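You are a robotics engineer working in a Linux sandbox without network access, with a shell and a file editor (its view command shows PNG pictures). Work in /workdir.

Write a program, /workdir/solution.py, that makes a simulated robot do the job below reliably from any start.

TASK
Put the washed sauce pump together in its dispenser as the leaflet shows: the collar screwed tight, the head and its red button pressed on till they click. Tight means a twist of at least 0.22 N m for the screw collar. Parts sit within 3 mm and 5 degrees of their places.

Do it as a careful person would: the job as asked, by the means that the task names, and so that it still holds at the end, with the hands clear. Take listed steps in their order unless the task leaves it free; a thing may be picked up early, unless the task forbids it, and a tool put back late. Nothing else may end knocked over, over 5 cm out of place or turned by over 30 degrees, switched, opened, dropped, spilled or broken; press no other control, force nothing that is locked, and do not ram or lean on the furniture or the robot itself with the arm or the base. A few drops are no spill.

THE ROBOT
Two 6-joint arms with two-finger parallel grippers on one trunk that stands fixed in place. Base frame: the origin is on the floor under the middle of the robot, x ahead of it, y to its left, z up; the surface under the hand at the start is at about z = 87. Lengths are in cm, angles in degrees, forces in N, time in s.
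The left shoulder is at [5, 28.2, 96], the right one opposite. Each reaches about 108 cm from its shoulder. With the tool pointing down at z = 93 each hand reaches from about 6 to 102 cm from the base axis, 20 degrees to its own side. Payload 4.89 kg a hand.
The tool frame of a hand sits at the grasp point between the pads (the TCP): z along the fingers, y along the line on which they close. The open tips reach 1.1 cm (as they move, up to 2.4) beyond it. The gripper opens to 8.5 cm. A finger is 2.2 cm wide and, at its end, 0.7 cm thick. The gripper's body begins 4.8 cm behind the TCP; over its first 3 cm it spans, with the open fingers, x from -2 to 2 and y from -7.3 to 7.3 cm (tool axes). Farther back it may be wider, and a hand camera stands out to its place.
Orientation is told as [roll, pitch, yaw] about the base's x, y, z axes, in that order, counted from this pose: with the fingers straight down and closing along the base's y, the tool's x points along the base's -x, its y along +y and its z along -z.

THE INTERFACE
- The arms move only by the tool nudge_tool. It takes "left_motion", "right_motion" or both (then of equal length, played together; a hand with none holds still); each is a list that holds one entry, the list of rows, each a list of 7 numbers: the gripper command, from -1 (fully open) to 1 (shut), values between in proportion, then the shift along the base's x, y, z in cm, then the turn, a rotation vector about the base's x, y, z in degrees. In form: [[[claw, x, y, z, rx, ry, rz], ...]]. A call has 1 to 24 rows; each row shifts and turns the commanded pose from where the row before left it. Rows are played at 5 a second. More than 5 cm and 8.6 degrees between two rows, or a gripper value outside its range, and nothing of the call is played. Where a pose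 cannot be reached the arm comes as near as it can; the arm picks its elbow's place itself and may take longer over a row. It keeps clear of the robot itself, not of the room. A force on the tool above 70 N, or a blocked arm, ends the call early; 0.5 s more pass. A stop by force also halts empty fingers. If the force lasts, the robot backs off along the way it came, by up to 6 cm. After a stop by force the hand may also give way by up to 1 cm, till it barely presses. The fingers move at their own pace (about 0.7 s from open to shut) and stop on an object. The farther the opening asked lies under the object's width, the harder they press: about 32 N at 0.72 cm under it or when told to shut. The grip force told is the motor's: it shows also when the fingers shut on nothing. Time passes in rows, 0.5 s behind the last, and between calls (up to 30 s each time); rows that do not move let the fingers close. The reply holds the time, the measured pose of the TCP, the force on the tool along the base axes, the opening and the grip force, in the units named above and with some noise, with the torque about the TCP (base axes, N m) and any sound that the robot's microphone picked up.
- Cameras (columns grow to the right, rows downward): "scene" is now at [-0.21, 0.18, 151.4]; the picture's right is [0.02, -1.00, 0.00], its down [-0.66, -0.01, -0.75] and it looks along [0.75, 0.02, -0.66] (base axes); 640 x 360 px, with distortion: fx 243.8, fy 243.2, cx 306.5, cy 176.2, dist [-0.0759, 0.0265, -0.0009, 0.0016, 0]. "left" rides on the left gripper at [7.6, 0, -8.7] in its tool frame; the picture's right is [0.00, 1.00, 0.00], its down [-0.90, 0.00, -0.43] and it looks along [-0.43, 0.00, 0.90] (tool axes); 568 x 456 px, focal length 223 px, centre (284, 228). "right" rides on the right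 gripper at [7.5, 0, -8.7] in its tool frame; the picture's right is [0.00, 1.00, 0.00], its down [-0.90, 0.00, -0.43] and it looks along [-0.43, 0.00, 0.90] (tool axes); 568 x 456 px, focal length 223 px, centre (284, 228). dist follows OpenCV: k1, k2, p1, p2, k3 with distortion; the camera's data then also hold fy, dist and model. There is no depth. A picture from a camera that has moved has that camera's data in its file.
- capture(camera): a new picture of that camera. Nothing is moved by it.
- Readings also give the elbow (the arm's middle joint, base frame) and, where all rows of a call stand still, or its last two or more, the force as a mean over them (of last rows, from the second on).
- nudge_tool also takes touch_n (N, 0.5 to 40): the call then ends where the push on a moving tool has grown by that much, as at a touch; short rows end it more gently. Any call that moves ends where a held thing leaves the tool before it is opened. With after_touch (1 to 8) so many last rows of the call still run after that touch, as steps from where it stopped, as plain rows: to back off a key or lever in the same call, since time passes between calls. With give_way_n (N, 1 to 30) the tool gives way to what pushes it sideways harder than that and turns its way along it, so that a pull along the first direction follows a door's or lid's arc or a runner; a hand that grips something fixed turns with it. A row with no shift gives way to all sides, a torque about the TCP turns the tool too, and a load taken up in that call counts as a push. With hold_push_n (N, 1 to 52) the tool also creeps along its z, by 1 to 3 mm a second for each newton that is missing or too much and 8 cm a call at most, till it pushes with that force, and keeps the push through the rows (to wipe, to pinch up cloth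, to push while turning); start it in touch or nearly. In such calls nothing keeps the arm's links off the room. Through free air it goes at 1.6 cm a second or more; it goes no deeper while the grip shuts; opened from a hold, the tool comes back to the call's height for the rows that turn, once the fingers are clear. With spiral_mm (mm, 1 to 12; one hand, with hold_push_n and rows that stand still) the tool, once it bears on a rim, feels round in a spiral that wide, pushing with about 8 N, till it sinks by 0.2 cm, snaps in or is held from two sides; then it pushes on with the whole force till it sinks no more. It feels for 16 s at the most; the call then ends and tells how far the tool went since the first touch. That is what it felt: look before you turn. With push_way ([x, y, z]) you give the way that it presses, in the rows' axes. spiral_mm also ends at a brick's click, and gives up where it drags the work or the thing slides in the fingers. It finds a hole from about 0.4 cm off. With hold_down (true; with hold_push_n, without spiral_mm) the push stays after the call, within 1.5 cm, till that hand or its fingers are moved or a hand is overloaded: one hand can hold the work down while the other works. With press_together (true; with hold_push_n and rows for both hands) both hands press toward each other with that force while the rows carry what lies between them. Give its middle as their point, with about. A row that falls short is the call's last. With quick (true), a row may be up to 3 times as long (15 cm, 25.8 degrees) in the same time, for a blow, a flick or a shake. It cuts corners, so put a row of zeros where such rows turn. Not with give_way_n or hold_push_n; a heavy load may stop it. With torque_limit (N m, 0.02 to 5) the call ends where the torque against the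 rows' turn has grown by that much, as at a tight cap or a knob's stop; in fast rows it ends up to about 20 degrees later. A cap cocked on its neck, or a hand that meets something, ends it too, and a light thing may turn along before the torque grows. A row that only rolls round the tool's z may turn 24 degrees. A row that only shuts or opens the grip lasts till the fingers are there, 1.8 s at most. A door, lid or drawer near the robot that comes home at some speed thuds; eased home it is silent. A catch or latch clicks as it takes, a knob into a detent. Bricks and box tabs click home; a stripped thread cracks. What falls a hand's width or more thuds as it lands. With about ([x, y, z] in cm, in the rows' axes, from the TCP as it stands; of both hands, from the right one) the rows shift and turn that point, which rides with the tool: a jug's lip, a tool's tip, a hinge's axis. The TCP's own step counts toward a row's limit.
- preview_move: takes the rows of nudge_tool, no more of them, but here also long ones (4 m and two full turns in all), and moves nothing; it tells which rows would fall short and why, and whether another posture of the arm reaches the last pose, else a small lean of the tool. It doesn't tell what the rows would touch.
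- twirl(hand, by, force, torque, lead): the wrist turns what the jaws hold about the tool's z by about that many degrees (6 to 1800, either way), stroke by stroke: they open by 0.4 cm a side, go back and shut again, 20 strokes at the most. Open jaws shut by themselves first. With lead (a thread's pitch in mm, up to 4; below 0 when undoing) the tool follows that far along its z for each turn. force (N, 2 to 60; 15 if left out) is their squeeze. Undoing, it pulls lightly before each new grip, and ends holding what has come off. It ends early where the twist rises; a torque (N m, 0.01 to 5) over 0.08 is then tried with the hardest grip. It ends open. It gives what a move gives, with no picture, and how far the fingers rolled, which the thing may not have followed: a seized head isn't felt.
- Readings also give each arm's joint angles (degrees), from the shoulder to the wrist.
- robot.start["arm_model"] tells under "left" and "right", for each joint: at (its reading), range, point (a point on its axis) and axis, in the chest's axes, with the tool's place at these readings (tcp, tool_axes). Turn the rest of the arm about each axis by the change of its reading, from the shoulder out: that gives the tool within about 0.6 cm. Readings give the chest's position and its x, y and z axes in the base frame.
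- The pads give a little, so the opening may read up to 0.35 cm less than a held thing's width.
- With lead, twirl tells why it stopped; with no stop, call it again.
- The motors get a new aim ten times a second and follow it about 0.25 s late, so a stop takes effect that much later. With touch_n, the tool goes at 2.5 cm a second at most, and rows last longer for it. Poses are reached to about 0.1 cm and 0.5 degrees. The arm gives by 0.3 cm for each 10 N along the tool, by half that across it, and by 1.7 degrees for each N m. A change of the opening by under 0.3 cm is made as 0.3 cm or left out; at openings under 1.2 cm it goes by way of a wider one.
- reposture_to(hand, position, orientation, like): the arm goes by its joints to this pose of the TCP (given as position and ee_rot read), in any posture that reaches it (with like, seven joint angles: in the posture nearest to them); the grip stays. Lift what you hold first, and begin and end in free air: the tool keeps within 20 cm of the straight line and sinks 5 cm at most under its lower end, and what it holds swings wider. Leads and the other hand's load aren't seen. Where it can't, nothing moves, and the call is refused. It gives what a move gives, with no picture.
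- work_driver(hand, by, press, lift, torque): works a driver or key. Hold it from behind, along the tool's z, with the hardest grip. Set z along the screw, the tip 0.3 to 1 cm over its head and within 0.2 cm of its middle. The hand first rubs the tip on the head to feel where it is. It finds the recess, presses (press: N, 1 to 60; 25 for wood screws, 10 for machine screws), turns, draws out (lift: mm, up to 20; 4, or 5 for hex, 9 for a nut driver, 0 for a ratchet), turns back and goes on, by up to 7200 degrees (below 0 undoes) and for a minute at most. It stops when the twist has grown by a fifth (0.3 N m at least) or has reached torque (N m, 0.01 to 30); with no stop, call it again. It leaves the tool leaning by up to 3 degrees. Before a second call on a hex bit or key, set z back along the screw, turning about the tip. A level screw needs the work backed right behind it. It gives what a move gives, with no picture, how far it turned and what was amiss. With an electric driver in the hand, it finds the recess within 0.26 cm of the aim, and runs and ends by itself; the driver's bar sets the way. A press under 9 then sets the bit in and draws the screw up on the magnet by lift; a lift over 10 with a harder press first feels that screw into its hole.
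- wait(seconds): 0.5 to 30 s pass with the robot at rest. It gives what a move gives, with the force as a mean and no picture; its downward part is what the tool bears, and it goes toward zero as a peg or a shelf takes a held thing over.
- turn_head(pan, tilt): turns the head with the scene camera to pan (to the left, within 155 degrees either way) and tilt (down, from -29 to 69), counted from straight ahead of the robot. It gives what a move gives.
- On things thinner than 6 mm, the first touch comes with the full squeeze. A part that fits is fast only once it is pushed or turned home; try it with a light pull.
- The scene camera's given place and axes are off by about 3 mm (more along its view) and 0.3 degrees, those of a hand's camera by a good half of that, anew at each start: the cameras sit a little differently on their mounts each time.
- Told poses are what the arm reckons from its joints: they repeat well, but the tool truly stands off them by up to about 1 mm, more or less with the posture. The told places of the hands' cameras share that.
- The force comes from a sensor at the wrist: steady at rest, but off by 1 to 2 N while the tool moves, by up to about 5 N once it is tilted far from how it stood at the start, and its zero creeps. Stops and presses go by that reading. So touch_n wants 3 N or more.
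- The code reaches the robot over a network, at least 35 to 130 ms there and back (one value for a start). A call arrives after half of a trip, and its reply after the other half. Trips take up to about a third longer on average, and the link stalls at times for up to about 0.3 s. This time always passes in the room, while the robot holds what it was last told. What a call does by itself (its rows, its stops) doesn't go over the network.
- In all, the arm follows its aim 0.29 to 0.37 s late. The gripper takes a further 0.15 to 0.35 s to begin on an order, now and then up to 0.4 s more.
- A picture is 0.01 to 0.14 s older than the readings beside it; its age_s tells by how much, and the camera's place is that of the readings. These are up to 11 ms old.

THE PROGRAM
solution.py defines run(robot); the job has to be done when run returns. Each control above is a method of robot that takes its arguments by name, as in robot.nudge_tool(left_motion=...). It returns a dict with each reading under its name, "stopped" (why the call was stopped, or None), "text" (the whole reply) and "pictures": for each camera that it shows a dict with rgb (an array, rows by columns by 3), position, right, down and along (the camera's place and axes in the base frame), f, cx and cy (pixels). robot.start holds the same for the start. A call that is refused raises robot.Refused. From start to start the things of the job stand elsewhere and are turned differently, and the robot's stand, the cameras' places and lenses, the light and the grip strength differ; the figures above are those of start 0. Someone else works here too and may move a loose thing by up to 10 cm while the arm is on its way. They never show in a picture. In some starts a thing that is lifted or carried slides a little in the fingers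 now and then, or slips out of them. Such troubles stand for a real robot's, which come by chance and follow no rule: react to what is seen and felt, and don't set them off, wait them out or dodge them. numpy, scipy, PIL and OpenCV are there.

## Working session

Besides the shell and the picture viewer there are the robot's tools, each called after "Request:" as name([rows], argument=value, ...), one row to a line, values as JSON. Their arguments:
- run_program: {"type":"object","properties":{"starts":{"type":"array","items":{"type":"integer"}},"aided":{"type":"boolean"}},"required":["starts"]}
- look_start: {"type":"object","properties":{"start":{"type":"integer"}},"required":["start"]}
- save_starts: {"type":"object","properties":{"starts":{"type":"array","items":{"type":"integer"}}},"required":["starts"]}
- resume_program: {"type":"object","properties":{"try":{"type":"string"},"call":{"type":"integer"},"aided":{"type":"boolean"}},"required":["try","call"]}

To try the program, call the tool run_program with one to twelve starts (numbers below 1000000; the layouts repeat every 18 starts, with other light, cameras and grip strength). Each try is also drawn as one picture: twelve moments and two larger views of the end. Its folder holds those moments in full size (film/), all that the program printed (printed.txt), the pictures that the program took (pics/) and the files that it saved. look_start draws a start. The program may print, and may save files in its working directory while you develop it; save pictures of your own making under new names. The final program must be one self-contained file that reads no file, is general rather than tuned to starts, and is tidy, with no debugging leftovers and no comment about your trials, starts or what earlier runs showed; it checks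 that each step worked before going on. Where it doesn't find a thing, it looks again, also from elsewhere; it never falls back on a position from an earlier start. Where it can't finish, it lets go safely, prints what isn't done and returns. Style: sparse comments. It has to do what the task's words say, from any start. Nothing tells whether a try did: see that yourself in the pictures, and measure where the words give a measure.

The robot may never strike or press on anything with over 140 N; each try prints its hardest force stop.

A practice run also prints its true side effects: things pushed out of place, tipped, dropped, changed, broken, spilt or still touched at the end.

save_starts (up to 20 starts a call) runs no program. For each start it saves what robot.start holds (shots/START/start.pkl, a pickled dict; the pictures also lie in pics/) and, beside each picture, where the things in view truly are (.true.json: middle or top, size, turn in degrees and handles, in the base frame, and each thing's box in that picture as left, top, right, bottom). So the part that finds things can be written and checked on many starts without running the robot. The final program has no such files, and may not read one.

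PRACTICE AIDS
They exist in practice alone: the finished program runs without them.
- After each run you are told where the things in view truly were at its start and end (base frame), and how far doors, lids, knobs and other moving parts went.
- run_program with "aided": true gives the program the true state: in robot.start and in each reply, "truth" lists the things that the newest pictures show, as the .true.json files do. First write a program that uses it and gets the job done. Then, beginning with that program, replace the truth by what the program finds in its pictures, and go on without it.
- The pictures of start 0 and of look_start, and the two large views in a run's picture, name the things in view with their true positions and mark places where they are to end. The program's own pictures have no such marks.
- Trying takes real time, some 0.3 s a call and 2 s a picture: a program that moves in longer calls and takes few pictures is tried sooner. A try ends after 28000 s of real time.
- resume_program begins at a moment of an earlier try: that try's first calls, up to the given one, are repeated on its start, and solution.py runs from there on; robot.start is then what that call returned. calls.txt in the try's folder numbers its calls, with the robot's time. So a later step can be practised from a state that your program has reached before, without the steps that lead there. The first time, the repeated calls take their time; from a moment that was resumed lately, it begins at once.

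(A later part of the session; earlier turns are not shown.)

```bash
cd /workdir; ./build.sh a_geometry.py b_parts.py c_vision.py d_motion.py e_scene.py f_plan.py g_job.py; cat src/a_geometry.py src/b_parts.py
```

```text
"""Puts the sauce pump together in its dispenser. Lengths are in cm, angles in degrees, forces in N."""
import functools
import itertools
from dataclasses import dataclass

import cv2
import numpy as np
from scipy import ndimage
from scipy.spatial.transform import Rotation

X, Y, Z = np.eye(3)
DOWN = np.diag([-1.0, 1.0, -1.0])


class Trouble(Exception):
    """A step did not work out."""


# ---------------------------------------------------------------- geometry

def norm(v):
    return np.sqrt(np.sum(np.square(v), axis=-1))


def unit(v):
    return np.asarray(v) / np.maximum(norm(v), 1e-9)[..., None]


def dot(a, b):
    return np.sum(a * b, axis=-1)


def turn(axis, angle):
    return cv2.Rodrigues(np.asarray(axis, float) * np.radians(angle))[0]


def turn_vector(matrix):
    return Rotation.from_matrix(matrix).as_rotvec(degrees=True)


def angle_between(a, b):
    return np.degrees(np.arccos(np.clip(dot(a, b), -1, 1)))


def swing(a, b):
    """The shortest turn that takes direction a to b."""
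    axis = np.cross(a, b)
    if norm(axis) < 1e-6:
        axis = np.cross(a, X if abs(a[0]) < 0.9 else Y)
    return turn(unit(axis), angle_between(a, b))


def heading(angle):
    angle = np.radians(angle)
    return np.stack([np.cos(angle), np.sin(angle), 0 * angle], -1)


def bearing(v):
    return np.degrees(np.arctan2(v[..., 1], v[..., 0]))


def wrap(angle):
    return (angle + 180) % 360 - 180


def ramp(values, low, high):
    return np.clip((values - low) / (high - low), 0, 1)


class Pose:
    """A place and a turn, or a row of them."""

    def __init__(self, p=(0, 0, 0), R=np.eye(3)):
        rows = np.broadcast_shapes(np.shape(p)[:-1], np.shape(R)[:-2])
        self.p, self.R = np.broadcast_to(np.array(p, float), (*rows, 3)), np.broadcast_to(R, (*rows, 3, 3))
        self.x, self.y, self.z = self.R[..., 0], self.R[..., 1], self.R[..., 2]

    @staticmethod
    def row(poses):
        return Pose([pose.p for pose in poses], np.array([pose.R for pose in poses]))

    def __getitem__(self, index):
        return Pose(self.p[index], self.R[index])

    def __matmul__(self, other):
        if isinstance(other, Pose):
            return Pose(self.p + (self.R @ other.p[..., None])[..., 0], self.R @ other.R)
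        return np.asarray(other) @ self.R.swapaxes(-1, -2) + (self.p if self.p.ndim == 1 else self.p[:, None])

    def inverse(self):
        return Pose(-self.p @ self.R, self.R.T)

    def local(self, points):
        return (points - self.p) @ self.R

    def shifted(self, by):
        return Pose(self.p + by, self.R)

    def backed(self, by):
        return self.shifted(-by * self.z)

    def turned(self, R, about):
        return Pose(about + R @ (self.p - about), R @ self.R)

    @property
    def tilt(self):
        return angle_between(self.z, Z)


def lookup(image, x, y):
    """Bilinear samples of an image; beyond its border, the border's values."""
    count = x.size
    maps = np.zeros((2, -(-max(count, 1) // 256) * 256), np.float32)
    maps[0, :count], maps[1, :count] = x.ravel(), y.ravel()
    values = cv2.remap(image, maps[0].reshape(-1, 256), maps[1].reshape(-1, 256), cv2.INTER_LINEAR,
                       borderMode=cv2.BORDER_REPLICATE)
    return values.reshape(-1, *image.shape[2:])[:count].reshape(x.shape + image.shape[2:])


class Lathe:
    """A solid of revolution about z, from its outline of (radius, height) corners, counter-clockwise.

    Its edge samples are rows of: point, normals of the two faces that meet there, and the tangent of a
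    crease (zero on a smooth surface)."""
    CELL, MARGIN = 0.05, 5.0

    def __init__(self, outline, colour=None):
        self.colour = colour
        corners = np.array(outline, float)
        sides = np.roll(corners, -1, 0) - corners
        normals = unit(sides[:, ::-1] * [1, -1])
        real = corners[:, 0] + np.roll(corners[:, 0], -1) > 0
        self.low = corners[:, 1].min() - self.MARGIN
        r, z = np.meshgrid(np.arange(0, corners[:, 0].max() + self.MARGIN, self.CELL),
                           np.arange(self.low, corners[:, 1].max() + self.MARGIN, self.CELL))
        grid = np.dstack([r + 1e-6, z + 1e-6])
        distance, inside, samples = np.full(r.shape, np.inf), np.zeros(r.shape, bool), []
        for i in np.flatnonzero(real):
            corner, side, normal, before = corners[i], sides[i], normals[i], normals[i - 1]
            offset = grid - corner
            share = np.clip(offset @ side / (side @ side), 0, 1)
            distance = np.minimum(distance, norm(offset - share[..., None] * side))
            if side[1]:
                share = offset[..., 1] / side[1]
                inside ^= (share >= 0) & (share < 1) & (offset[..., 0] < share * side[0])
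            if corner[0] > 0:
                count = int(np.clip(24 * corner[0], 20, 72))
                samples.append(self.circle(corner, before, normal, count, 0, normal @ before < 0.9))
            if abs(normal[0]) > 0.2:
                count = int(np.ceil(norm(side) / 0.3))
                samples += [self.circle(corner + side * (k + 0.5) / count, normal, normal, 40, 4.5, False)
                            for k in range(count)]
        self.field = np.where(inside, -distance, distance).astype(np.float32)
        self.samples = np.concatenate(samples)

    @staticmethod
    def circle(corner, first, second, count, spread, crease):
        def spun(rz, angles):
            return np.stack([rz[0] * np.cos(angles), rz[0] * np.sin(angles), np.full(count, rz[1])], -1)
        angles, spread = np.arange(count) * 2 * np.pi / count, np.radians(spread)
        return np.stack([spun(corner, angles), spun(first, angles - spread), spun(second, angles + spread),
                         spun((float(crease), 0), angles + np.pi / 2)], 1)

    def distance(self, points):
        r, z = np.hypot(points[..., 0], points[..., 1]) / self.CELL, (points[..., 2] - self.low) / self.CELL
        rows, columns = self.field.shape
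        beyond = np.maximum(np.maximum(r - columns, z - rows), np.maximum(-z, 0))
        return lookup(self.field, r, z) + self.CELL * beyond


class Block:
    """A box between two corners, with edge samples round its top and bottom."""

    def __init__(self, low, high, colour=None, bevel=(0, 0, 0)):
        self.colour = colour
        self.middle, self.half = np.add(low, high) / 2, np.subtract(high, low) / 2
        self.samples = np.array([
            [self.middle + (out + face + along * share) * (self.half - bevel), face, out, along]
            for face in (Z, -Z) for out, along in ((X, Y), (-X, Y), (Y, X), (-Y, X))
            for share in np.linspace(-0.96, 0.96, int(2 * along @ self.half))])

    def distance(self, points):
        over = np.abs(points - self.middle) - self.half
        return norm(np.maximum(over, 0)) + np.minimum(over.max(-1), 0)


class Shape:
    """Solids, each at its pose in the shape's frame."""

    def __init__(self, *pieces):
        self.pieces = [piece if isinstance(piece, tuple) else (piece, Pose()) for piece in pieces]
        self.samples = np.concatenate([solid.samples @ pose.R.T + np.outer([1, 0, 0, 0], pose.p)
                                       for solid, pose in self.pieces])
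        self.colours = np.concatenate([[solid.colour or ''] * len(solid.samples) for solid, _ in self.pieces])
        points = self.samples[:, 0]
        self.height = points[:, 2].max()
        self.middle = (points.min(0) + points.max(0)) / 2
        self.radius = norm(points - self.middle).max()
        self.skin = points[np.unique(np.round(points / 0.7), axis=0, return_index=True)[1]]

    def distance(self, points):
        return np.min([solid.distance(pose.local(points)) for solid, pose in self.pieces], 0)


@dataclass
class Thing:
    shape: Shape
    pose: Pose

    @property
    def middle(self):
        return self.pose @ self.shape.middle

    @property
    def top(self):
        return (self.pose @ self.shape.skin)[:, 2].max()

    def distance(self, points):
        return self.shape.distance(self.pose.local(points))


def clearance(things, points, radii=0.0):
    """How far each of some balls stays off the things and the counter."""
    gaps = points[..., 2] - COUNTER
    for thing in things:
        near = norm(points - thing.middle) - radii < thing.shape.radius + 3
        if near.any():
            gaps[near] = np.minimum(gaps[near], thing.distance(points[near]))
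    return gaps - radii


# ---------------------------------------------------------------- the things of the job

COUNTER = 87.0
BOARD_TOP = COUNTER + 0.8


def tube(inner, outer, low, high, colour=None):
    return Lathe([(inner, low), (outer, low), (outer, high), (inner, high)], colour)


def rod(start, end, radius, colour):
    way = np.subtract(end, start)
    return tube(0, radius, 0, norm(way), colour), Pose(start, swing(Z, unit(way)))


def arc(radius, height, middle, first, last, count):
    angles = np.radians(np.linspace(first, last, count))
    return list(zip(np.round(radius * np.cos(angles), 6), middle + height * np.sin(angles)))


DISPENSER = Shape(Lathe([(0, 0), (5.8, 0), (5.8, 0.6), (5.3, 0.9), (5.3, 8.8), (4.9, 9.5), (2.25, 9.9), (2.2, 11.2),
                         (1.74, 11.2), (1.74, 9.0), (4.9, 8.6), (4.9, 0.5), (0, 0.5)]))
LABEL_SPAN = 87
SHAPES = {
    'gasket': Shape(Lathe([(1.45, 0), (1.65, 0), (1.65, 0.4), (2.2, 0.4), (2.2, 0.8), (1.45, 0.8)], 'green')),
    'barrel': Shape(Lathe([(0, 0), (1.2, 0), (1.4, 0.3), (1.4, 8.4), (2.22, 8.4), (2.22, 8.8), (1.65, 8.8), (1.65, 9.8),
                           (1.25, 9.8), (1.08, 9.4), (1.08, 0.5), (0, 0.5)], 'white')),
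    'ball': Shape(Lathe(arc(0.8, 0.8, 0.8, -90, 90, 13), 'steel')),
    'spring': Shape(tube(0, 1.05, 0, 4.5, 'steel')),
    'plunger': Shape(tube(0, 1.05, 0, 1.3, 'blue'), Lathe([(0, 1.3), (0.6, 1.3), (0.6, 9.2), (0.45, 9.4), (0, 9.4)])),
    'bush': Shape(Lathe([(0.65, 0), (1.0, 0), (1.0, 0.8), (1.6, 0.8), (1.6, 1.8), (0.65, 1.8)], 'orange')),
    'collar': Shape(Lathe([(2.35, 0), (2.75, 0), (2.75, 4.5), (0.74, 4.5), (0.74, 4.1), (2.35, 4.1)], 'black')),
    'ring': Shape(tube(0.67, 1.25, 0, 1.2, 'yellow')),
    'head': Shape(Lathe([(0.65, 0), (1.7, 0), (1.7, 2.42), (0.5, 2.42), (0.5, 3.1), (0, 3.1), (0, 1.25), (0.65, 1.25)], 'white'),
                  rod((1.5, 0, 1.75), (5.9, 0, 1.75), 0.48, 'white'), rod((5.9, 0, 1.8), (6.5, 0, 0.45), 0.5, 'white')),
    'button': Shape(Lathe([(0.55, 0), (1.48, 0), (1.5, 1.1), (1.1, 1.25), (0.6, 1.36), (0, 1.4), (0, 0.7), (0.55, 0.7)], 'red')),
}
BOARD = Shape(Block((-9, -29, -0.8), (15, 29, 0), 'teal', bevel=(0.03, 0.03, 0.15)))
SOCKETS = [Shape((tube(inner, outer, 0, height), Pose([x, y, 0]))) for x, y, inner, outer, height in (
    (9, 16, 1.45, 1.85, 2.4), (9, 24, 1.1, 1.52, 1.2), (0.5, 24, 0.5, 0.92, 0.8), (0.5, 16, 1.7, 2.1, 0.85),
    (9, -14, 1.15, 1.55, 1.6), (0.5, -11, 1.12, 1.52, 0.9), (9, -20.5, 0, 0.45, 1.2))]
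SHEET = Shape((Block((0, -21, -0.1), (30, 21, 0)), Pose(R=turn(Y, -62))))
LEAFLET = Shape((Block((0, -21, -9), (30, 21, 0)), Pose(R=turn(Y, -62))))
# Bottles, shelves and plates, from the board.
KEEP_OUT = [Shape((Block((-5.6, -3, -1), (5.6, 3, 26.4)), Pose([24, -35, 0], turn(Z, -30)))),
            Shape(Block((25, -22, -1), (34, -12, 5))), Shape(Block((33, -32, -1), (42, -22, 24))),
            Shape(Block((12, -80, 58.5), (50, -23, 70))), Shape(Block((18.5, -23, 59.5), (50, 80, 70))),
            Shape(Block((19.5, 29, 29), (50, 70, 43))), Shape(Block((-12, 47, -1), (40, 75, 6)))]
```

```bash
cd /workdir; cat src/c_vision.py src/d_motion.py
```

```text
# ---------------------------------------------------------------- seeing

RAY_STEPS = np.concatenate([np.geomspace(0.12, 1.7, 14), np.arange(2, 7, 0.3), np.geomspace(7, 17, 8)])
HUES = {'red': (358, 14, 0.5), 'orange': (29, 10, 0.47), 'yellow': (48, 9, 0.43), 'green': (135, 25, 0.5),
        'teal': (196, 12, 0.3), 'blue': (218, 14, 0.55)}


def morph(image, *steps):
    """An image after some operations, each with the size of its round kernel."""
    for operation, size in steps:
        image = cv2.morphologyEx(image, operation, cv2.getStructuringElement(cv2.MORPH_ELLIPSE, (size, size)))
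    return image


class View:
    """A picture from a hand's camera."""

    def __init__(self, picture, hand):
        self.hand, self.tool, self.width = hand, hand.pose, hand.width
        self.told = Pose(picture['position'], np.array([picture['right'], picture['down'], picture['along']]).T)
        self.focal, self.centre = picture['f'], np.array([picture['cx'], picture['cy']]) - 0.5
        image = cv2.GaussianBlur(picture['rgb'].astype(np.float32) / 255, (0, 0), 0.6)
        pixels = image[::4, ::4].reshape(-1, 3)
        high = pixels.max(1)
        grey = pixels[(high > 0.25) & (high < 0.95) & (pixels.min(1) > 0.75 * high)]
        cast = np.median(grey / grey.mean(1, keepdims=True), 0) if len(grey) > 200 else np.ones(3)
        self.image = (image / cast).astype(np.float32)
        self.free = self.beside_gripper()
        self.masks = {}

    @property
    def camera(self):
        return self.told @ self.hand.mount

    def project(self, points):
        local = self.camera.local(points)
        return self.centre + self.focal * local[..., :2] / np.maximum(local[..., 2:], 0.5)

    def beside_gripper(self):
        free = np.zeros(self.image.shape[:2], np.uint8)
        free[2:370, 2:-2] = 1
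        balls = gripper_balls(self.width)
        for side in (-1, 1):
            own = balls[side * balls[:, 1] > 0]
            for group in (own[own[:, 3] == 0], own[own[:, 3] > 0]):
                points = group[:, None, :3] + (group[:, None, 3:] + 0.12) * np.concatenate([np.eye(3), -np.eye(3)])
                pixels = self.project(self.tool @ points.reshape(-1, 3))
                cv2.fillConvexPoly(free, cv2.convexHull(np.round(pixels).astype(np.int32)), 0)
        return free.astype(np.float32)

    def sample(self, image, pixels):
        return lookup(image, pixels[..., 0], pixels[..., 1])

    def sees(self, points, things=(), anywhere=False):
        """Whether points are in sight; with anywhere, only the things count and not the gripper or the picture's frame."""
        local = self.tool.local(points)
        gripped = (np.abs(local[..., 1]) < self.width / 2 + 0.05) & (norm(local) < 6) & (local[..., 2] > -3)
        seen = anywhere | gripped | (self.sample(self.free, self.project(points)) > 0.99)
        rays = unit(self.camera.p - points)
        for thing in things:
            offset = thing.middle - points
            near = seen & (norm(offset - np.maximum(dot(offset, rays), 0)[..., None] * rays) < thing.shape.radius)
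            if near.any():
                seen[near] = thing.distance(points[near][:, None] + rays[near][:, None] * RAY_STEPS[:, None]).min(1) > -0.03
        return seen

    def mask(self, colour):
        """How much each pixel looks like a colour, from 0 to 1."""
        if colour not in self.masks:
            hue, chroma, value = cv2.split(cv2.cvtColor(self.image, cv2.COLOR_RGB2HSV))
            if colour in HUES:
                middle, span, least = HUES[colour]
                mask = (ramp(np.abs(wrap(hue - middle)), span + 4, span - 2) * ramp(chroma, least - 0.15, least + 0.05)
                        * ramp(value, 0.06, 0.14))
            elif colour == 'white':
                mask = ramp(chroma, 0.3, 0.15) * ramp(value, 0.2, 0.4)
            elif colour == 'black':
                mask = ramp(chroma * value, 0.09, 0.05) * ramp(value, 0.44, 0.28)
            else:
                mask = self.steel()
            self.masks[colour] = mask.astype(np.float32)
        return self.masks[colour]

    def median(self, size, shrink=1):
        small = (np.clip(self.image[::shrink, ::shrink], 0, 1) * 255).astype(np.uint8)
        return cv2.resize(cv2.medianBlur(small, size), self.image.shape[1::-1]).astype(np.float32) / 255

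    def steel(self):
        """Bare steel is grey and glints finely, or is a grey island in the board's blue."""
        smooth = cv2.GaussianBlur(self.image, (0, 0), 0.7)
        blue = (smooth[..., 2] - smooth[..., 0]) / (smooth.max(2) + 0.03)
        local = self.median(9).mean(2)
        glints = ramp(np.abs(self.image.mean(2) - local) / (local + 0.25), 0.035, 0.09) * ramp(np.abs(blue), 0.36, 0.22)
        speckle = np.sqrt(np.abs(cv2.cornerMinEigenVal(self.image.mean(2), 5))) / (local + 0.25)
        glints *= ramp(speckle, 0.012, 0.03)
        around = cv2.resize(morph(blue[::2, ::2], (cv2.MORPH_OPEN, 3), (cv2.MORPH_CLOSE, 27)), blue.shape[::-1])
        island = ramp(np.minimum(around, 0.4) - np.abs(blue), 0.06, 0.2)
        mask = morph(np.maximum(glints, island), (cv2.MORPH_CLOSE, 7), (cv2.MORPH_OPEN, 5))
        return cv2.GaussianBlur(mask, (0, 0), 1)

    def distinct(self):
        """How much each pixel stands out from what is round it, and whether it lies between sharp edges, as glare does not."""
        fine, wide = (cv2.GaussianBlur(self.image.mean(2), (0, 0), blur) for blur in (0.8, 2.5))
        edges = ramp(np.abs(fine - wide) / (wide + 0.3), 0.012, 0.03)[::2, ::2]
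        outlined = cv2.resize(morph(edges, (cv2.MORPH_CLOSE, 19), (cv2.MORPH_OPEN, 5)), fine.shape[::-1])
        return ramp(norm(self.image - self.median(33, 3)), 0.05, 0.16), outlined

    def evidence(self, colour):
        """Where a small thing of this colour may be."""
        if colour not in ('white', 'black'):
            return self.mask(colour)
        stands_out, outlined = self.distinct
        return self.mask(colour) * (stands_out if colour == 'black' else outlined * (0.6 + 0.4 * stands_out))

    def beside(self, things):
        """The pixels that show neither the gripper nor these things."""
        free = self.free.copy()
        for thing in things:
            for solid, pose in thing.shape.pieces:
                points = thing.pose @ pose @ solid.samples[:, 0]
                points = points[self.camera.local(points)[:, 2] > 2]
                if len(points):
                    hull = cv2.convexHull(np.round(self.project(points)).astype(np.int32))
                    cv2.polylines(cv2.fillConvexPoly(free, hull, 0), [hull], True, 0, 4)
        return free


class Edges:
    """The edges that a thing shows in a view: points and outward normals in its own frame."""

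    def __init__(self, thing, view, others=(), most=400, anywhere=False):
        shape = thing.shape
        points, first, second, tangents = shape.samples.transpose(1, 0, 2)
        rays = thing.pose.local(view.camera.p) - points
        facing, crease = dot(first, rays) > 0, tangents.any(1)
        rim = facing != (dot(second, rays) > 0)
        chosen = np.flatnonzero(rim | (crease & facing))
        chosen = chosen[::1 + len(chosen) // most]
        outward = unit(first + second)[chosen]
        seen = view.sees(thing.pose @ (points[chosen] + 0.03 * outward), [thing, *others], anywhere)
        chosen, outward = chosen[seen], outward[seen]
        rays = unit(rays[chosen])
        normals = np.where(crease[chosen, None], np.cross(tangents[chosen], rays), outward - rays * dot(outward, rays)[:, None])
        self.points, self.colours = points[chosen], shape.colours[chosen]
        self.normals = unit(normals * np.sign(dot(normals, outward))[:, None])
        behind = (self.points + 0.12 * self.normals)[:, None] - rays[:, None] * RAY_STEPS[:31, None]
        self.outer = rim[chosen] & (shape.distance(behind) > 0).all(1)
        self.view, self.image = view, view.image
        if 'steel' in shape.colours:
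            self.image = 0.2 * view.mask('steel')[..., None]
            self.points, self.colours, self.normals, self.outer = (
                values[self.outer] for values in (self.points, self.colours, self.normals, self.outer))

    def placed(self, pose):
        """The points, their pixels, the edges' normals in the picture and how a shift moves the edges, in pixels."""
        points, camera = pose @ self.points, self.view.camera
        pixels = self.view.project(points)
        normals = self.normals @ pose.R.T
        flat = (normals @ camera.R)[:, :2]
        gain = self.view.focal / np.maximum(norm(flat) * ((points - camera.p) @ camera.z), 0.1)
        return points, pixels, unit(flat), normals * gain[:, None]

    def strength(self, pixels, normals, offsets):
        """The contrast across the edges at offsets from them, and how well the colours there suit."""
        view, across = self.view, normals[:, None]
        along = across[..., ::-1] * [1, -1]
        at = pixels[..., None, :] + offsets[:, None] * across
        corners = [view.sample(self.image, at + 0.7 * (a * across + b * along)) for a in (1, -1) for b in (1, -1)]
        step = norm(corners[0] + corners[1] - corners[2] - corners[3]) / 2
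        skew = norm(corners[0] - corners[1] + corners[2] - corners[3]) / 2
        suits = np.clip(1.2 - skew / (step + 0.005), 0, 1)
        for colour in set(self.colours) - {''}:
            own = self.colours == colour
            inside, outside = (view.sample(view.mask(colour), (at + side * across)[..., own, :, :]) for side in (-1.5, 2.5))
            outer = self.outer[own, None]
            shut_out = np.where(outer, 1 - outside * (0.4 if colour in ('white', 'black') else 1), np.maximum(outside, 0.3))
            suits[..., own, :] *= 0.05 + 0.95 * inside * shut_out
        return step, suits

    def measure(self, pose, scale):
        """How far the picture's edges lie from the model's, with weights."""
        points, pixels, normals, gains = self.placed(pose)
        offsets = np.arange(-np.ceil(4 * scale) - 2, np.ceil(4 * scale) + 3) * 0.5
        step, suits = self.strength(pixels, normals, offsets)
        before, middle, after = step[:, :-2], step[:, 1:-1], step[:, 2:]
        peak = (middle >= before) & (middle > after)
        found = offsets[1:-1] + 0.25 * (before - after) / np.minimum(before - 2 * middle + after, -1e-6) * peak
        worth = peak * suits[:, 1:-1] * ramp(middle, 0.008, 0.06) * middle ** 0.2 * np.exp(-0.5 * (found / scale) ** 2)
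        best = np.arange(len(points)), worth.argmax(1)
        return points, gains, found[best], worth[best] * np.where(self.outer, 1, 0.6)


FREE = (1, 1, 1, 20, 20, 20)
UPRIGHT = (1, 1, 0.003, 0.01, 0.01, 20)
LEVEL = (1, 1, 0.003, 0.01, 0.01, 0.01)


def refine(things, spreads, views, others=(), scales=(3, 2, 1.4, 1, 0.8, 0.8), hands=(), axes=np.eye(3)):
    """Fits the things' poses, and the given hands' camera mounts, to the edges in the views.

    A spread tells how far a pose may be off: three lengths and three angles, along the axes."""
    spread = np.concatenate([*spreads, *[(0.2, 0.2, 0.2, 0.25, 0.25, 0.25)] * len(hands)])
    state = np.concatenate([np.zeros(6 * len(things)), *[(*hand.mount.p, *turn_vector(hand.mount.R)) for hand in hands]])

    def slopes_of(points, gains, centre, frame):
        return np.hstack([gains @ frame, np.radians(np.cross(points - centre, gains) @ frame)])
    for index, scale in enumerate(scales):
        if index % 2 == 0:
            edges = [(k, Edges(thing, view, [*others, *things[:k], *things[k + 1:]]))
                     for k, thing in enumerate(things) for view in views]
        system, pull = np.diag(spread ** -2.0), -state / spread ** 2
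        for k, edge in edges:
            if len(edge.points) < 5:
                continue
            points, gains, misses, weights = edge.measure(things[k].pose, scale)
            slopes = np.zeros((len(points), len(state)))
            slopes[:, 6 * k:6 * k + 6] = slopes_of(points, gains, things[k].middle, axes)
            if edge.view.hand in hands:
                camera, column = edge.view.camera, 6 * (len(things) + hands.index(edge.view.hand))
                slopes[:, column:column + 6] = -slopes_of(points, gains, camera.p, camera.R)
            weighted = slopes.T * weights * 4
            # Blur may swell or shrink a whole outline a little, which must not be taken for distance.
            swell = weighted @ edge.outer / (4 * weights @ edge.outer + 0.3 ** -2)
            weighted -= np.outer(swell, 4 * weights * edge.outer)
            system += weighted @ slopes
            pull += weighted @ misses
        change = np.linalg.solve(system, pull)
        state += change
        for thing, step in zip(things, change.reshape(-1, 6)):
            thing.pose = thing.pose.turned(turn(axes @ step[3:], 1), thing.middle).shifted(axes @ step[:3])
        for hand, total in zip(hands, state.reshape(-1, 6)[len(things):]):
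            hand.mount = Pose(total[:3], turn(total[3:], 1))


def match(thing, views, others=(), scale=1.0):
    """How well the views show the thing's edges where they should be, from 0 to 1."""
    total, count = 0.0, 15.0
    for view in views:
        edge = Edges(thing, view, others)
        if len(edge.points):
            total += np.minimum(1.5 * edge.measure(thing.pose, scale)[3], np.where(edge.outer, 1, 0.6)).sum()
            count += np.where(edge.outer, 1, 0.6).sum()
    return total / count


def sweep(thing, views, reach, step, yaws=(0,)):
    """The level shift and turn, on a grid, at which a thing's outline shows best, and how well."""
    grid = step * np.arange(-round(reach / step), round(reach / step) + 1)
    shifts = np.array([(x, y, 0) for x in grid for y in grid])
    scores = np.zeros((len(yaws), len(shifts)))
    for view in views:
        edge = Edges(thing, view, most=150, anywhere=True)
        for (score, yaw), colour in itertools.product(zip(scores, yaws), set(edge.colours[edge.outer])):
            own, pose = edge.outer & (edge.colours == colour), thing.pose.turned(turn(Z, yaw), thing.middle)
            points, normals = pose @ edge.points[own], edge.normals[own] @ pose.R.T
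            inner, outer = (view.project(points + shifts[:, None] + side * step * normals) for side in (-0.7, 0.7))
            inside, outside = (view.sample(view.evidence(colour), pixels) if colour else 1 for pixels in (inner, outer))
            contrast = inside - outside
            if colour in ('', 'white'):
                contrast = inside * ramp(norm(view.sample(view.image, inner) - view.sample(view.image, outer)), 0, 0.15)
            score += (contrast * view.sample(view.free, inner) * view.sample(view.free, outer)).sum(1) / edge.outer.sum()
    yaw, shift = np.unravel_index(scores.argmax(), scores.shape)
    return thing.pose.turned(turn(Z, yaws[yaw]), thing.middle).shifted(shifts[shift]), scores.max() / len(views)


def filled(thing, views):
    """How well a steel thing's outline is filled in the views; it mirrors what is round it, so its edges may not show."""
    return sweep(thing, views, 0, 0.5)[1] if 'steel' in thing.shape.colours else 0.0


def vote(colour, size, points, views, others):
    """Of a grid of points 0.25 cm apart, those where the views agree on a spot of this colour and radius."""
    total, seen = np.zeros((2, *points.shape[:2]), np.float32)
    for view in views:
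        pixels, free = view.project(points), view.beside(others)
        total += view.sample(view.evidence(colour) * free, pixels)
        seen += view.sample(free, pixels)
    share = (total / (seen + 1)) ** 2
    spots = cv2.GaussianBlur(share, (0, 0), 2 * size) - 0.7 * cv2.GaussianBlur(share, (0, 0), 6 * size)
    peaks = (spots == ndimage.maximum_filter(spots, 9)) & (spots > 0.02)
    return list(zip(points[peaks], spots[peaks]))


# ---------------------------------------------------------------- moving

OPEN = 8.5
CRUISE = COUNTER + 12.5
STILL = (0,) * 6


def tip_reach(width):
    """How far the finger tips stand beyond the TCP."""
    return np.sqrt(5.75 ** 2 - (width / 2 - 0.55) ** 2) - 3.3


@functools.cache
def gripper_balls(width):
    """Rows of x, y, z, radius in the tool's frame that cover the gripper."""
    half, tip = width / 2, tip_reach(width)
    pivot, knuckle = np.array([half + 2.55, tip - 5.1]), np.array([5.55 + 0.08 * width, -6.35 - 0.28 * width])
    finger = [(x, half + out, tip - back, 0) for x in (-1.1, 0, 1.1)
              for back, thick in ((0, 0.7), (0.7, 1.25), (1.6, 1.3), (2.6, 1.3), (3.6, 1.3)) for out in (0, thick)]
    for x in (-1, 1):
        finger += [(0.6 * x, half + 1.6, tip - 4.1, 0.8), (1.1 * x, *pivot, 0.95),
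                   (1.3 * x, *(pivot + (1.3, -7.7)) / 2, 0.8)]
        finger += [(0.6 * x, *(pivot + share * (knuckle - pivot)), 0.9) for share in (0.35, 0.7, 1)]
    body = [(0, 0, -10.3, 3.8), (0, 0, -14, 4.3), (0, 0, -18, 4.3), (0, 0, -24.2, 6.3)]
    body += [(-4.5, y, z, 1.3) for y in (-0.8, 0.8) for z in (-9.1, -11.2)]
    camera = [(7.7, 0, -9.2, 1.9), (5.5, 0, -11.5, 1.7)]
    return np.concatenate([finger, np.multiply(finger, [1, -1, 1, 1]), body, camera])


class Hand:
    UPPER_ARM, FOREARM, OFFSET, WRIST, TOOL = 42.5, 39.2, 13.3, 10.0, 24.2

    def __init__(self, robot, side):
        self.robot, self.side = robot, side
        self.sign = 1 if side == 'left' else -1
        self.base = np.add(robot.start['chest position'], robot.start['arm_model'][side]['point'][0])
        self.mount = Pose()
        self.opening = OPEN
        self.load = None
        self.clicks = 0
        self.read(robot.start)

    def read(self, reply):
        def reading(name):
            return np.array(reply[f'{self.side}_{name}'], float)
        self.pose = Pose(reading('position'), Rotation.from_euler('xyz', reading('ee_rot'), degrees=True).as_matrix() @ DOWN)
        self.force, self.torque = reading('contact_force'), reading('torque')
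        self.width, self.squeeze = float(reading('gripper_width')), float(reading('gripper_force'))
        self.reply = reply
        heard = ' '.join(line for line in reply['text'].splitlines() if line.startswith('heard'))
        self.clicks += 'snap' in heard or 'click' in heard

    @property
    def holding(self):
        return self.width > self.opening + 0.15

    @property
    def carried(self):
        return Thing(self.load.shape, self.pose @ self.load.pose)

    def wrist(self, position, axis):
        """For a TCP and tool axis: the arm's sideways axis, the tool's x at zero roll and the forearm's end."""
        centre = position - self.TOOL * axis
        way = centre - self.base
        across = heading(90 + bearing(way) + self.sign * np.degrees(np.arcsin(np.minimum(1, self.OFFSET / norm(way[..., :2])))))
        link = unit(np.cross(axis, across))
        return across, -link, centre - self.WRIST * link + self.sign * self.OFFSET * across

    def roll(self, pose):
        zero = self.wrist(pose.p, pose.z)[1]
        return np.degrees(np.arctan2(dot(np.cross(pose.x, zero), pose.z), dot(pose.x, zero)))

    def rolled(self, position, axis, roll):
        x = turn(axis, -roll) @ self.wrist(position, axis)[1]
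        return Pose(position, np.array([x, np.cross(axis, x), axis]).T)

    def slack(self, pose):
        """How far inside the arm's reach a pose is; below zero, it is not to be had."""
        across, _, end = self.wrist(pose.p, pose.z)
        span = norm(end - self.base)
        return np.min([80.0 - span, span - 22, (170 - abs(self.roll(pose))) / 2, 100 * (0.88 - abs(dot(pose.z, across)))], 0)

    def room(self, poses, things, width):
        """How far the fingers, and the rest of the gripper and the arm, stay off the things at a row of poses."""
        across, _, end = self.wrist(poses.p, poses.z)
        span, way = np.minimum(norm(end - self.base), 81)[:, None], unit(end - self.base)
        along = (span ** 2 + self.UPPER_ARM ** 2 - self.FOREARM ** 2) / (2 * span)
        elbow = self.base + along * way + np.sqrt(np.maximum(self.UPPER_ARM ** 2 - along ** 2, 0)) * np.cross(way, across)
        arm = ([end - self.sign * across * out for out in (6, self.OFFSET)]
               + [end + share * (elbow - end) for share in (0, 0.2, 0.4, 0.6)])
        balls = gripper_balls(round(width, 2))
        radii = np.concatenate([balls[:, 3], [5.5] * len(arm)])
        gaps = clearance(things, np.concatenate([poses @ balls[:, :3], np.stack(arm, 1)], 1), radii)
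        return gaps[:, radii == 0].min(1), gaps[:, radii > 0].min(1)

    def gaps(self, poses, things):
        """The least room that the arm and its load have at a row of poses."""
        room = np.minimum(*self.room(poses, things, self.opening))
        if self.load:
            room = np.minimum(room, clearance(things, poses @ (self.load.pose @ self.load.shape.skin)).min(1))
        return room

    def between(self, start, end, step, swivel):
        """Poses from start to end; the wrist rolls the way round that its joint allows."""
        first, last = self.roll(start), self.roll(end)
        axis, lean = unit(np.cross(start.z, end.z)), angle_between(start.z, end.z)
        count = int(max(1, np.ceil(norm(end.p - start.p) / step), np.ceil(np.hypot(lean, last - first) / swivel)))
        while True:
            poses = [self.rolled(start.p + s * (end.p - start.p), turn(axis, s * lean) @ start.z, first + s * (last - first))
                     for s in np.arange(1, count + 1) / count]
            if max(norm(turn_vector(b.R @ a.R.T)) for a, b in zip([start] + poses, poses)) < 8.3 or count > 100:
                return poses
            count += 1 + count // 4

    def route(self, goal, things):
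        """A clear way to the goal: straight if it is near, else over all that may stand on the counter."""
        start = self.pose
        ends = Pose.row([start, goal])
        lowest = (ends @ (self.load.pose @ self.load.shape.skin) if self.load else ends @ [2.4 * Z])[..., 2].min(1)
        floors = ends.p[:, 2] + np.maximum(0, CRUISE - lowest)
        options = [[]] if norm((goal.p - start.p)[:2]) < 7 or lowest.min() >= CRUISE else []
        for rise, draw in itertools.product((0, 3, 6, 10, 15, 21), (0, 6, 12, 20)):
            over = [Pose([*pose.p[:2], floors.max() + rise], pose.R) for pose in (start, goal)]
            near = [pose.shifted(-draw * unit((pose.p - self.base) * [1, 1, 0])) for pose in over]
            options += [near, [over[0], near[1]], [near[0], over[1]]] if draw else [over]
            if not rise:
                options.append([Pose([*pose.p[:2], floor], pose.R) for pose, floor in zip(near, floors)])
        options.sort(key=lambda vias: norm(np.diff(Pose.row([start, *vias, goal]).p, axis=0)).sum())
        needed = self.gaps(ends, things) - 0.1
        # The room asked for grows with the distance from the way's ends, at last only after a narrow stretch.
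        for (margin, narrow), vias in itertools.product(((2.0, 0), (0.8, 0), (0.8, 7)), options):
            stops = [start, *vias, goal]
            if self.slack(Pose.row(stops[1:])).min() < -0.5:
                continue
            legs = [(a, b) for a, b in zip(stops, stops[1:]) if norm(b.p - a.p) + norm(b.x - a.x) > 0.01 or b is goal]
            poses = Pose.row([pose for a, b in legs for pose in self.between(a, b, 1.2, 5)])
            away = np.maximum(norm(poses.p[:, None] - ends.p) - narrow, 0)
            wanted = (np.minimum(needed, 0.1 if narrow else margin) + 0.12 * margin * away).min(1)
            if (self.slack(poses).min() > min(-0.5, self.slack(start) - 0.1)
                    and np.all(self.gaps(poses, things) >= np.minimum(wanted, margin))):
                pace = (1.6, 5) if self.load or narrow else (3.5, 7)
                return [pose for a, b in legs for pose in self.between(a, b, *pace) + [b]]
        raise Trouble('there is no clear way for the arm')

    def play(self, rows, **options):
        """Plays rows of shift and turn, and tells why they were stopped, if they were."""
        claw = float(np.clip(1 - 2 * self.opening / OPEN, -1, 1))
        rows = [[claw, *map(float, row)] for row in rows]
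        for first in range(0, len(rows), 24):
            self.read(self.robot.nudge_tool(**{f'{self.side}_motion': [rows[first:first + 24]]}, **options))
            if self.load and not self.holding:
                raise Trouble('it slipped out of the fingers')
            if self.reply['stopped']:
                break
        return self.reply['stopped']

    def follow(self, poses, rest=0, **options):
        rows = [[*(b.p - a.p), *turn_vector(b.R @ a.R.T)] for a, b in zip([self.pose] + poses, poses)]
        return self.play(rows + [STILL] * rest, **options)

    def slide(self, goal, speed=5.0, **options):
        """Goes straight to a pose, at a speed in cm a second."""
        return self.follow(self.between(self.pose, goal, speed / 5, 4.0), **options)

    def grip(self, opening):
        self.opening = float(np.clip(opening, 0, OPEN))
        return self.play([STILL] * 3)
```

```bash
cd /workdir; cat src/e_scene.py src/f_plan.py
```

```text
# ---------------------------------------------------------------- knowing where things are

# For the search: a part's colour, the radius of its spot and the heights of that spot over what it lies on.
SPOTS = {'gasket': ('green', 3.2, [0.9]), 'bush': ('orange', 1.5, [1.2]), 'ring': ('yellow', 1.2, [0.8]),
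         'button': ('red', 1.4, [0.8]), 'plunger': ('blue', 1.0, [1.1]), 'collar': ('black', 2.5, [3.2]),
         'barrel': ('white', 1.6, [1.8, 8.6]), 'head': ('white', 1.6, [1.5]), 'spring': ('steel', 1.1, [1.2, 3.6]),
         'ball': ('steel', 0.8, [0.8])}
TWO_ENDED = ('ring', 'spring')


def enough(name):
    """The match above which a part counts as seen."""
    return {'ball': 0.15, 'spring': 0.2}.get(name, 0.33)


def attitudes(name):
    """The ways in which a part may stand or lie, roughly: for each, its turns about the vertical."""
    rolls = {'ball': (0,), 'ring': (0, 40, 90), 'spring': (0, 90), 'barrel': (0, 180, 85), 'plunger': (0, 93),
             'head': (0, 30, -30, 90, -90, 160, -160)}.get(name, (0, 180, 45, 90, 135))
    return [[turn(Z, yaw) @ turn(X, roll) for yaw in range(0, 360 if roll % 180 or name == 'head' else 1, 30)] for roll in rolls]


def find_spout(head, views, others):
    """Turns the head about its own axis to where the views show its spout."""
    body, spout = Thing(Shape(head.shape.pieces[0]), head.pose), Shape(*head.shape.pieces[1:])
    if match(body, views, others) > 0.2:
        head.pose = max((head.pose @ Pose(R=turn(Z, angle)) for angle in range(0, 360, 6)),
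                        key=lambda pose: match(Thing(spout, pose), views[:3], [body, *others], scale=3))
        refine([head], [FREE], views, others)


class Scene:
    def __init__(self):
        self.board = Thing(BOARD, Pose([62, 0, BOARD_TOP]))
        self.dispenser = Thing(DISPENSER, self.board.pose)
        self.sheet = Thing(SHEET, Pose())
        self.loose, self.fitted = {}, {}
        self.clues = {}  # where a missing part was last
        self.misses = []  # where the fingers shut on nothing

    def things(self, *but):
        fixed = [Thing(shape, self.board.pose) for shape in SOCKETS + KEEP_OUT] + [Thing(LEAFLET, self.sheet.pose)]
        return fixed + [thing for thing in (self.board, self.dispenser, *self.fitted.values(), *self.loose.values())
                        if all(thing is not other for other in but)]

    def screens(self, *but):
        """The things that may hide others."""
        return [thing for thing in self.things(*but) if thing.shape not in KEEP_OUT]

    def pump(self):
        return [self.dispenser, *self.fitted.values()]

    def ground(self, points):
        """The height of what lies under some points."""
        on_board = self.board.distance(points * [1, 1, 0] + (BOARD_TOP - 0.4) * Z) < 0
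        on_dispenser = norm((points - self.dispenser.pose.p)[..., :2]) < 5.0
        return np.where(on_dispenser, BOARD_TOP + 9.7, np.where(on_board, BOARD_TOP, COUNTER))

    def rested(self, shape, pose):
        points = pose @ shape.skin
        return pose.shifted(Z * (self.ground(points) - points[:, 2]).max())

    def free_spot(self, name):
        """A place on the counter, in front of the board, to set a part down at."""
        spots = self.board.pose @ [(-17, aside, COUNTER - BOARD_TOP) for aside in (0, 10, -10, 20, -20)]
        others = [part for other, part in self.loose.items() if other != name]
        return max(spots, key=lambda spot: min([8.0] + [norm((spot - part.middle)[:2]) for part in others]))

    def find_board(self, views):
        self.board.pose = sweep(self.board, views, 24, 1.2, np.arange(-20, 21, 4))[0]
        refine([self.board], [UPRIGHT], views, scales=(6, 4, 3, 2, 1.4, 1))
        self.dispenser.pose = self.board.pose
        self.sheet.pose = self.board.pose @ Pose([20, 10, COUNTER - BOARD_TOP])
        return match(self.board, views) > 0.2

    def find_fixtures(self, views):
        self.sheet.pose = sweep(self.sheet, views, 5, 0.5, np.arange(-10, 11, 2))[0]
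        refine([self.sheet], [UPRIGHT], views, scales=(3, 2, 1.4, 1))
        self.track_dispenser(views)

    def track_dispenser(self, views):
        """Refits the dispenser to the views; what is fitted to it goes along."""
        def fitted_from(pose):
            stack = [Thing(part.shape, part.pose.shifted(pose.p - self.dispenser.pose.p)) for part in self.fitted.values()]
            found = Thing(DISPENSER, pose)
            refine([found], [LEVEL], views, stack)
            return found.pose, match(found, views, stack)
        pose, score = fitted_from(self.dispenser.pose)
        if score < 0.35:
            pose, score = max((pose, score), fitted_from(sweep(self.dispenser, views, 12, 0.4)[0]), key=lambda fit: fit[1])
        if score < 0.25:
            raise Trouble('the dispenser is not to be seen')
        for part in self.fitted.values():
            part.pose = part.pose.shifted(pose.p - self.dispenser.pose.p)
        self.dispenser.pose = pose

    def bore_holds(self, name, view):
        """From above, the empty bore ends in black; the ball is lighter and has a dark ring round it, which the spring hides."""
        grid = np.arange(-0.3, 0.31, 0.06)
        centres = self.fitted['barrel'].pose @ [0, 0, 9.8] + [(x, y, -8.6) for x in grid for y in grid]
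        circles = [centres[:, None] + radius * heading(np.arange(0, 360, 10)) for radius in (0.35, 1.0, 1.25, 1.6)]
        middle, ring, beyond, wall = (view.sample(view.image.mean(2), view.project(points)) for points in circles)
        if name == 'ball':
            return np.median(middle) > 0.18 * np.median(wall)
        return np.percentile(beyond / (ring + 1e-3), 25, axis=1).max() < 2.15

    def label_bearing(self, views):
        """Which way the dispenser's red label faces; if that is square to the board, the board's edges tell it more finely."""
        angles = np.arange(0, 360, 0.5)
        outward = heading(angles)[:, None]
        points = self.dispenser.pose.p + 5.3 * outward + np.arange(1.5, 8, 0.1)[:, None] * Z
        total, weights = np.zeros((2, *points.shape[:2]))
        for view in views:
            weight = ramp(dot(unit((view.camera.p - points) * [1, 1, 0]), outward), 0.4, 1) ** 2
            weight *= view.sample(view.beside(self.loose.values()), view.project(points))
            total, weights = total + weight * view.sample(view.mask('red'), view.project(points)), weights + weight
        red = ndimage.uniform_filter1d(total / (weights + 1e-3), 8, axis=1).max(1)
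        stretches, count = ndimage.label(ndimage.grey_closing(red, 30) > 0.4)
        if count:
            label = angles[stretches == 1 + np.bincount(stretches)[1:].argmax()]
            if abs(np.ptp(label) - LABEL_SPAN) < 8:
                square = bearing(-self.board.pose.x)
                return square if abs(wrap(label.mean() - square)) < 2 else label.mean()
        return None

    def calibrate(self, views, hands):
        """Fits the cameras' mounts to the things that stand flat at a known height."""
        flat = [part for name, part in self.loose.items() if SPOTS[name][0] != 'steel' and name != 'button'
                and part.pose.tilt < 0.5 and abs(self.rested(part.shape, part.pose).p[2] - part.pose.p[2]) < 0.02]
        others = self.screens(self.board, self.dispenser, *flat)
        refine([self.dispenser, self.board, *flat], [LEVEL] + [UPRIGHT] * (1 + len(flat)), views, others, hands=hands)

    def fit(self, name, pose, views):
        """A part fitted to the views from a guess, and how well it matches them."""
        part, others = Thing(SHAPES[name], pose), self.screens(self.loose.get(name))
        others = [thing for thing in others if thing.distance(part.middle[None])[0] < 12]
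        refine([part], [FREE], views, others)
        if name == 'head':
            find_spout(part, views, others)
        if name == 'ball' or (name in TWO_ENDED and part.pose.tilt > 90):
            part.pose = part.pose.turned(part.pose.R.T if name == 'ball' else turn(part.pose.x, 180), part.middle)
        score = match(part, views, others)
        if min(part.pose.tilt, 180 - part.pose.tilt) < (12 if name == 'spring' else 4.5):
            level = Thing(part.shape, part.pose.turned(swing(part.pose.z, np.sign(part.pose.z[2]) * Z), part.middle))
            rested = self.rested(part.shape, level.pose)
            resting = abs(rested.p[2] - level.pose.p[2]) < (0.45 if name in ('spring', 'ball') else 0.22)
            level.pose = rested if resting else level.pose
            refine([level], [UPRIGHT if resting else (1, 1, 1, 0.01, 0.01, 20)], views, others, (1.4, 1, 0.8))
            part, score = level, max(score, match(level, views, others))
        if SPOTS[name][0] == 'steel' and clearance(others, part.middle[None])[0] < 0.45:
            return part, 0.0
        afloat = abs(clearance(others, part.pose @ part.shape.skin).min())
        return part, score * (1 - 0.6 * ramp(afloat, 0.25, 1.0))

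    def track(self, name, views):
        """Refits a loose part, either way up, to close views; it is forgotten if they do not show it."""
        part = self.loose[name]
        fits = [self.fit(name, part.pose, views)]
        if name in ('gasket', 'bush', 'collar', 'head', 'button'):
            fits.append(self.fit(name, part.pose.turned(turn(part.pose.x, 180), part.middle), views))
        found, score = max(fits, key=lambda fit: fit[1] + 0.02 * fit[0].pose.z[2])
        if score < enough(name) * (0.5 if filled(found, views) > 0.6 else 0.75):
            self.lose(name, part.middle)
            return False
        self.loose[name] = found
        return True

    def lose(self, name, near):
        self.loose.pop(name, None)
        self.clues[name] = near

    def spots(self, name, views, around, reach):
        """Places that look like a part, each with its strength, the strongest first."""
        colour, size, heights = SPOTS[name]
        points = around + np.dstack(np.meshgrid(*[np.arange(-span, span, 0.25) for span in reach], [0.0]))
        known = [Thing(LEAFLET, self.sheet.pose)]
        if colour not in HUES:
            known += [self.dispenser, *self.fitted.values(), *(part for other, part in self.loose.items() if other != name)]
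        found = []
        for height in heights:
            points[..., 2] = self.ground(points) + height
            found += vote(colour, size, points, views, known)
        barred = [thing for thing in self.things() if thing.shape in (LEAFLET, *KEEP_OUT)]
        return [(spot, strength) for spot, strength in sorted(found, key=lambda found: -found[1])[:30]
                if clearance(barred, spot[None])[0] > 0][:8]

    def search(self, name, views, around, reach=(25.5, 46)):
        """Looks for a part within a reach, ahead and aside, round a point."""
        shape, others = SHAPES[name], self.screens(self.loose.get(name))
        anchor = 1.2 * Z if name in ('head', 'plunger') else shape.middle
        yaws = (-10, 0, 10) if shape.radius > 4 else (0,)
        best, most, spots = None, enough(name), self.spots(name, views, around, reach)
        for spot, strength in spots:
            if most > 0.55 or (most > 0.35 and strength < 0.6 * spots[0][1]):
                break
            near = sorted([view for view in views if view.sees(spot[None] + Z, others)[0]],
                          key=lambda view: norm(view.camera.p - spot))[:6]
            if len(near) < 2:
                continue
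            guesses = [max((sweep(Thing(shape, self.rested(shape, Pose(spot - R @ anchor, R))), near[:4],
                                  min(1.8, 0.5 * shape.radius), 0.3, yaws) for R in turns), key=lambda guess: guess[1])
                       for turns in attitudes(name)]
            for pose, outline in guesses:
                if outline < 0.7 * max(guess[1] for guess in guesses) and pose is not guesses[0][0]:
                    continue
                part, score = self.fit(name, pose, near)
                score *= 1 - 0.1 * ramp(part.pose.tilt, 0, 180)
                if score > most and sum(norm(part.middle - miss) < 1 for miss in self.misses) < 2:
                    best, most = part, score
        if best:
            self.loose[name] = best
            self.clues.pop(name, None)
        return best is not None


# ---------------------------------------------------------------- choosing a grasp

@dataclass(frozen=True)
class Grip:
    """A stretch of a part's axis where the jaws may take it, how deep they should, and how far off the axis."""
    low: float
    high: float
    width: float
    depth: float
    squeeze: float = 0.8
    offset: float = 0.0


GRIPS = {'gasket': [Grip(0.4, 0.8, 1.25, 0.33, squeeze=0.4, offset=1.575)],
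         'barrel': [Grip(8.8, 9.8, 3.3, 0.85), Grip(6.2, 8.2, 2.8, 1.2)],
         'ball': [Grip(0.8, 0.8, 1.6, 0.5, squeeze=0.45)],
         'spring': [Grip(3.1, 4.5, 2.1, 1.3, squeeze=0.5)],
         'plunger': [Grip(7.0, 9.2, 1.2, 2.0)],
         'bush': [Grip(0.8, 1.8, 3.2, 0.85)],
         'collar': [Grip(2.0, 4.5, 5.5, 1.7)],
         'ring': [Grip(0.0, 1.2, 2.5, 0.9)],
         'head': [Grip(0.0, 2.42, 3.4, 1.8, squeeze=3.4)],
         'button': [Grip(0.0, 1.1, 3.0, 0.8, squeeze=3.0)]}
SPINS = Pose(R=np.array([turn(Z, angle) for angle in range(0, 360, 15)]))
STANDOFF, RELEASE = 4.5, 0.9


@dataclass
class Plan:
    cost: float
    hand: Hand
    grip: Grip
    opening: float
    hold: Pose  # the tool in the part's frame
    goal: Pose  # where the part is let go
    final: bool


@functools.cache
def holds(name):
    """Ways to hold a part, as cost, grip and the tool's pose in the part's frame, cheapest first."""
    found = []
    for grip, lean in itertools.product(GRIPS[name], range(-170, 190, 10)):
        R = turn(Y, lean) @ DOWN
        line = np.linspace(grip.low, grip.high, 15)[:, None] * Z
        anchor = line[7] + (line[-1] - line[7]) * np.cos(np.radians(lean))
        for depth, shift in itertools.product({0.15, 0.33, (0.33 + grip.depth) / 2, grip.depth}, (0, 0.45, -0.45, 0.8, -0.8)):
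            tip = Pose(anchor + R @ [shift, grip.offset, depth], R)
            x, _, z = tip.local(line).T
            firm = min(np.minimum(-z, 2 * (1.1 - np.abs(x))).max(), grip.depth)
            if firm > 0.14 and not (shift and grip.offset):
                cost = 1.5 * (1 - firm / grip.depth) + 2.5 * (firm < 0.3) + 0.5 * abs(shift) + abs(lean) / 1000
                found.append((cost, grip, tip.backed(tip_reach(grip.width))))
    return sorted(found, key=lambda hold: hold[0])


def strain(hand, tools, widths, things, aside, limit):
    """What it costs to bring a hand to each of a row of poses from some way aside; endless if it cannot be done."""
    lean = 180 - tools.tilt
    slack = np.min([hand.slack(near) for near in (tools, tools.shifted(aside), tools.backed(STANDOFF))], 0)
    cost = lean / 30 + 0.5 * ramp(slack, 4, 0) + np.abs(hand.roll(tools)) / 600
    cost[(lean > 62) | (slack < 0.3)] = np.inf
    for width, shift, least, good in ((widths[0], 0, 0.07, 0.07), (widths[1], 0, 0.07, 0.07), (widths[1], 0.5 * Z, 0.07, 0.55),
                                      (widths[1], aside / 2, 0.2, 0.6), (widths[1], aside, 0.3, 0.6)):
        live = np.flatnonzero(cost < limit)
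        if len(live):
            fingers, body = hand.room(tools.shifted(shift)[live], things, width)
            cramped = 2.5 * np.maximum(good - fingers, 0) + 0.2 * ramp(body, 2, 0.4)
            cost[live] += np.where((fingers < least) | (body < 0.4), np.inf, cramped)
    return np.where(cost < limit, cost, np.inf)


def fingers_clear(grip, holds_, part, opening):
    """Whether the gripper, at a row of poses in the part's frame, touches the part with its pads alone."""
    def gaps(width):
        balls = gripper_balls(round(width, 2))
        return (part.distance(holds_ @ balls[:, :3]) - balls[:, 3]).min(1)
    return (gaps(grip.width) > -0.12) & (gaps(opening) > 0.15)


def plan_grasp(hand, name, part, things, destination, limit, tried):
    """The best way for a hand to take a part so that it can bring it to a destination, or None.

    The destination gives, for a hand, a grip, a hold and a cost limit, the cost and the pose to let the part go at.
    Poses of the tool like those already tried cost more."""
    best, shape = None, part.shape
    level = part.pose.R.T @ np.cross(Z, part.pose.z)
    spins = SPINS @ Pose(R=turn(Z, bearing(level) - 90 if name != 'head' and part.pose.tilt > 1 else 0))
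    for cost, grip, hold in holds(name):
        if cost >= limit:
            break
        spun = spins @ hold
        tools = part.pose @ spun
        if (180 - tools.tilt).min() / 30 + cost >= limit:
            continue
        if name != 'head':
            end, goal = destination(hand, grip, hold, limit - cost)
        for gap, tight in ((0.4, 0),) if grip.offset else ((1.0, 0), (0.6, 0.25), (0.35, 0.7)):
            spent, opening = cost + tight + (0 if name == 'head' else end), grip.width + 2 * gap
            if spent >= limit:
                break
            costs = spent + strain(hand, tools, (grip.width, opening), things, -STANDOFF * tools.z, limit - spent)
            costs[~fingers_clear(grip, spun, shape, opening)] = np.inf
            for tool in tried:
                costs += 1.2 * ((norm(tools.p - tool.p) < 1.5) & (tools.x @ tool.x + tools.y @ tool.y > 1.85))
            for index in np.argsort(costs):
                total = costs[index]
                if total >= limit:
                    break
                if name == 'head':
                    end, goal = destination(hand, grip, spun[index], limit - total)
                    total += end
                if total < limit:
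                    turned = goal if name == 'head' else goal @ spins[index].inverse()
                    best, limit = Plan(total, hand, grip, opening, spun[index], turned, False), total - 0.03
    return best
```

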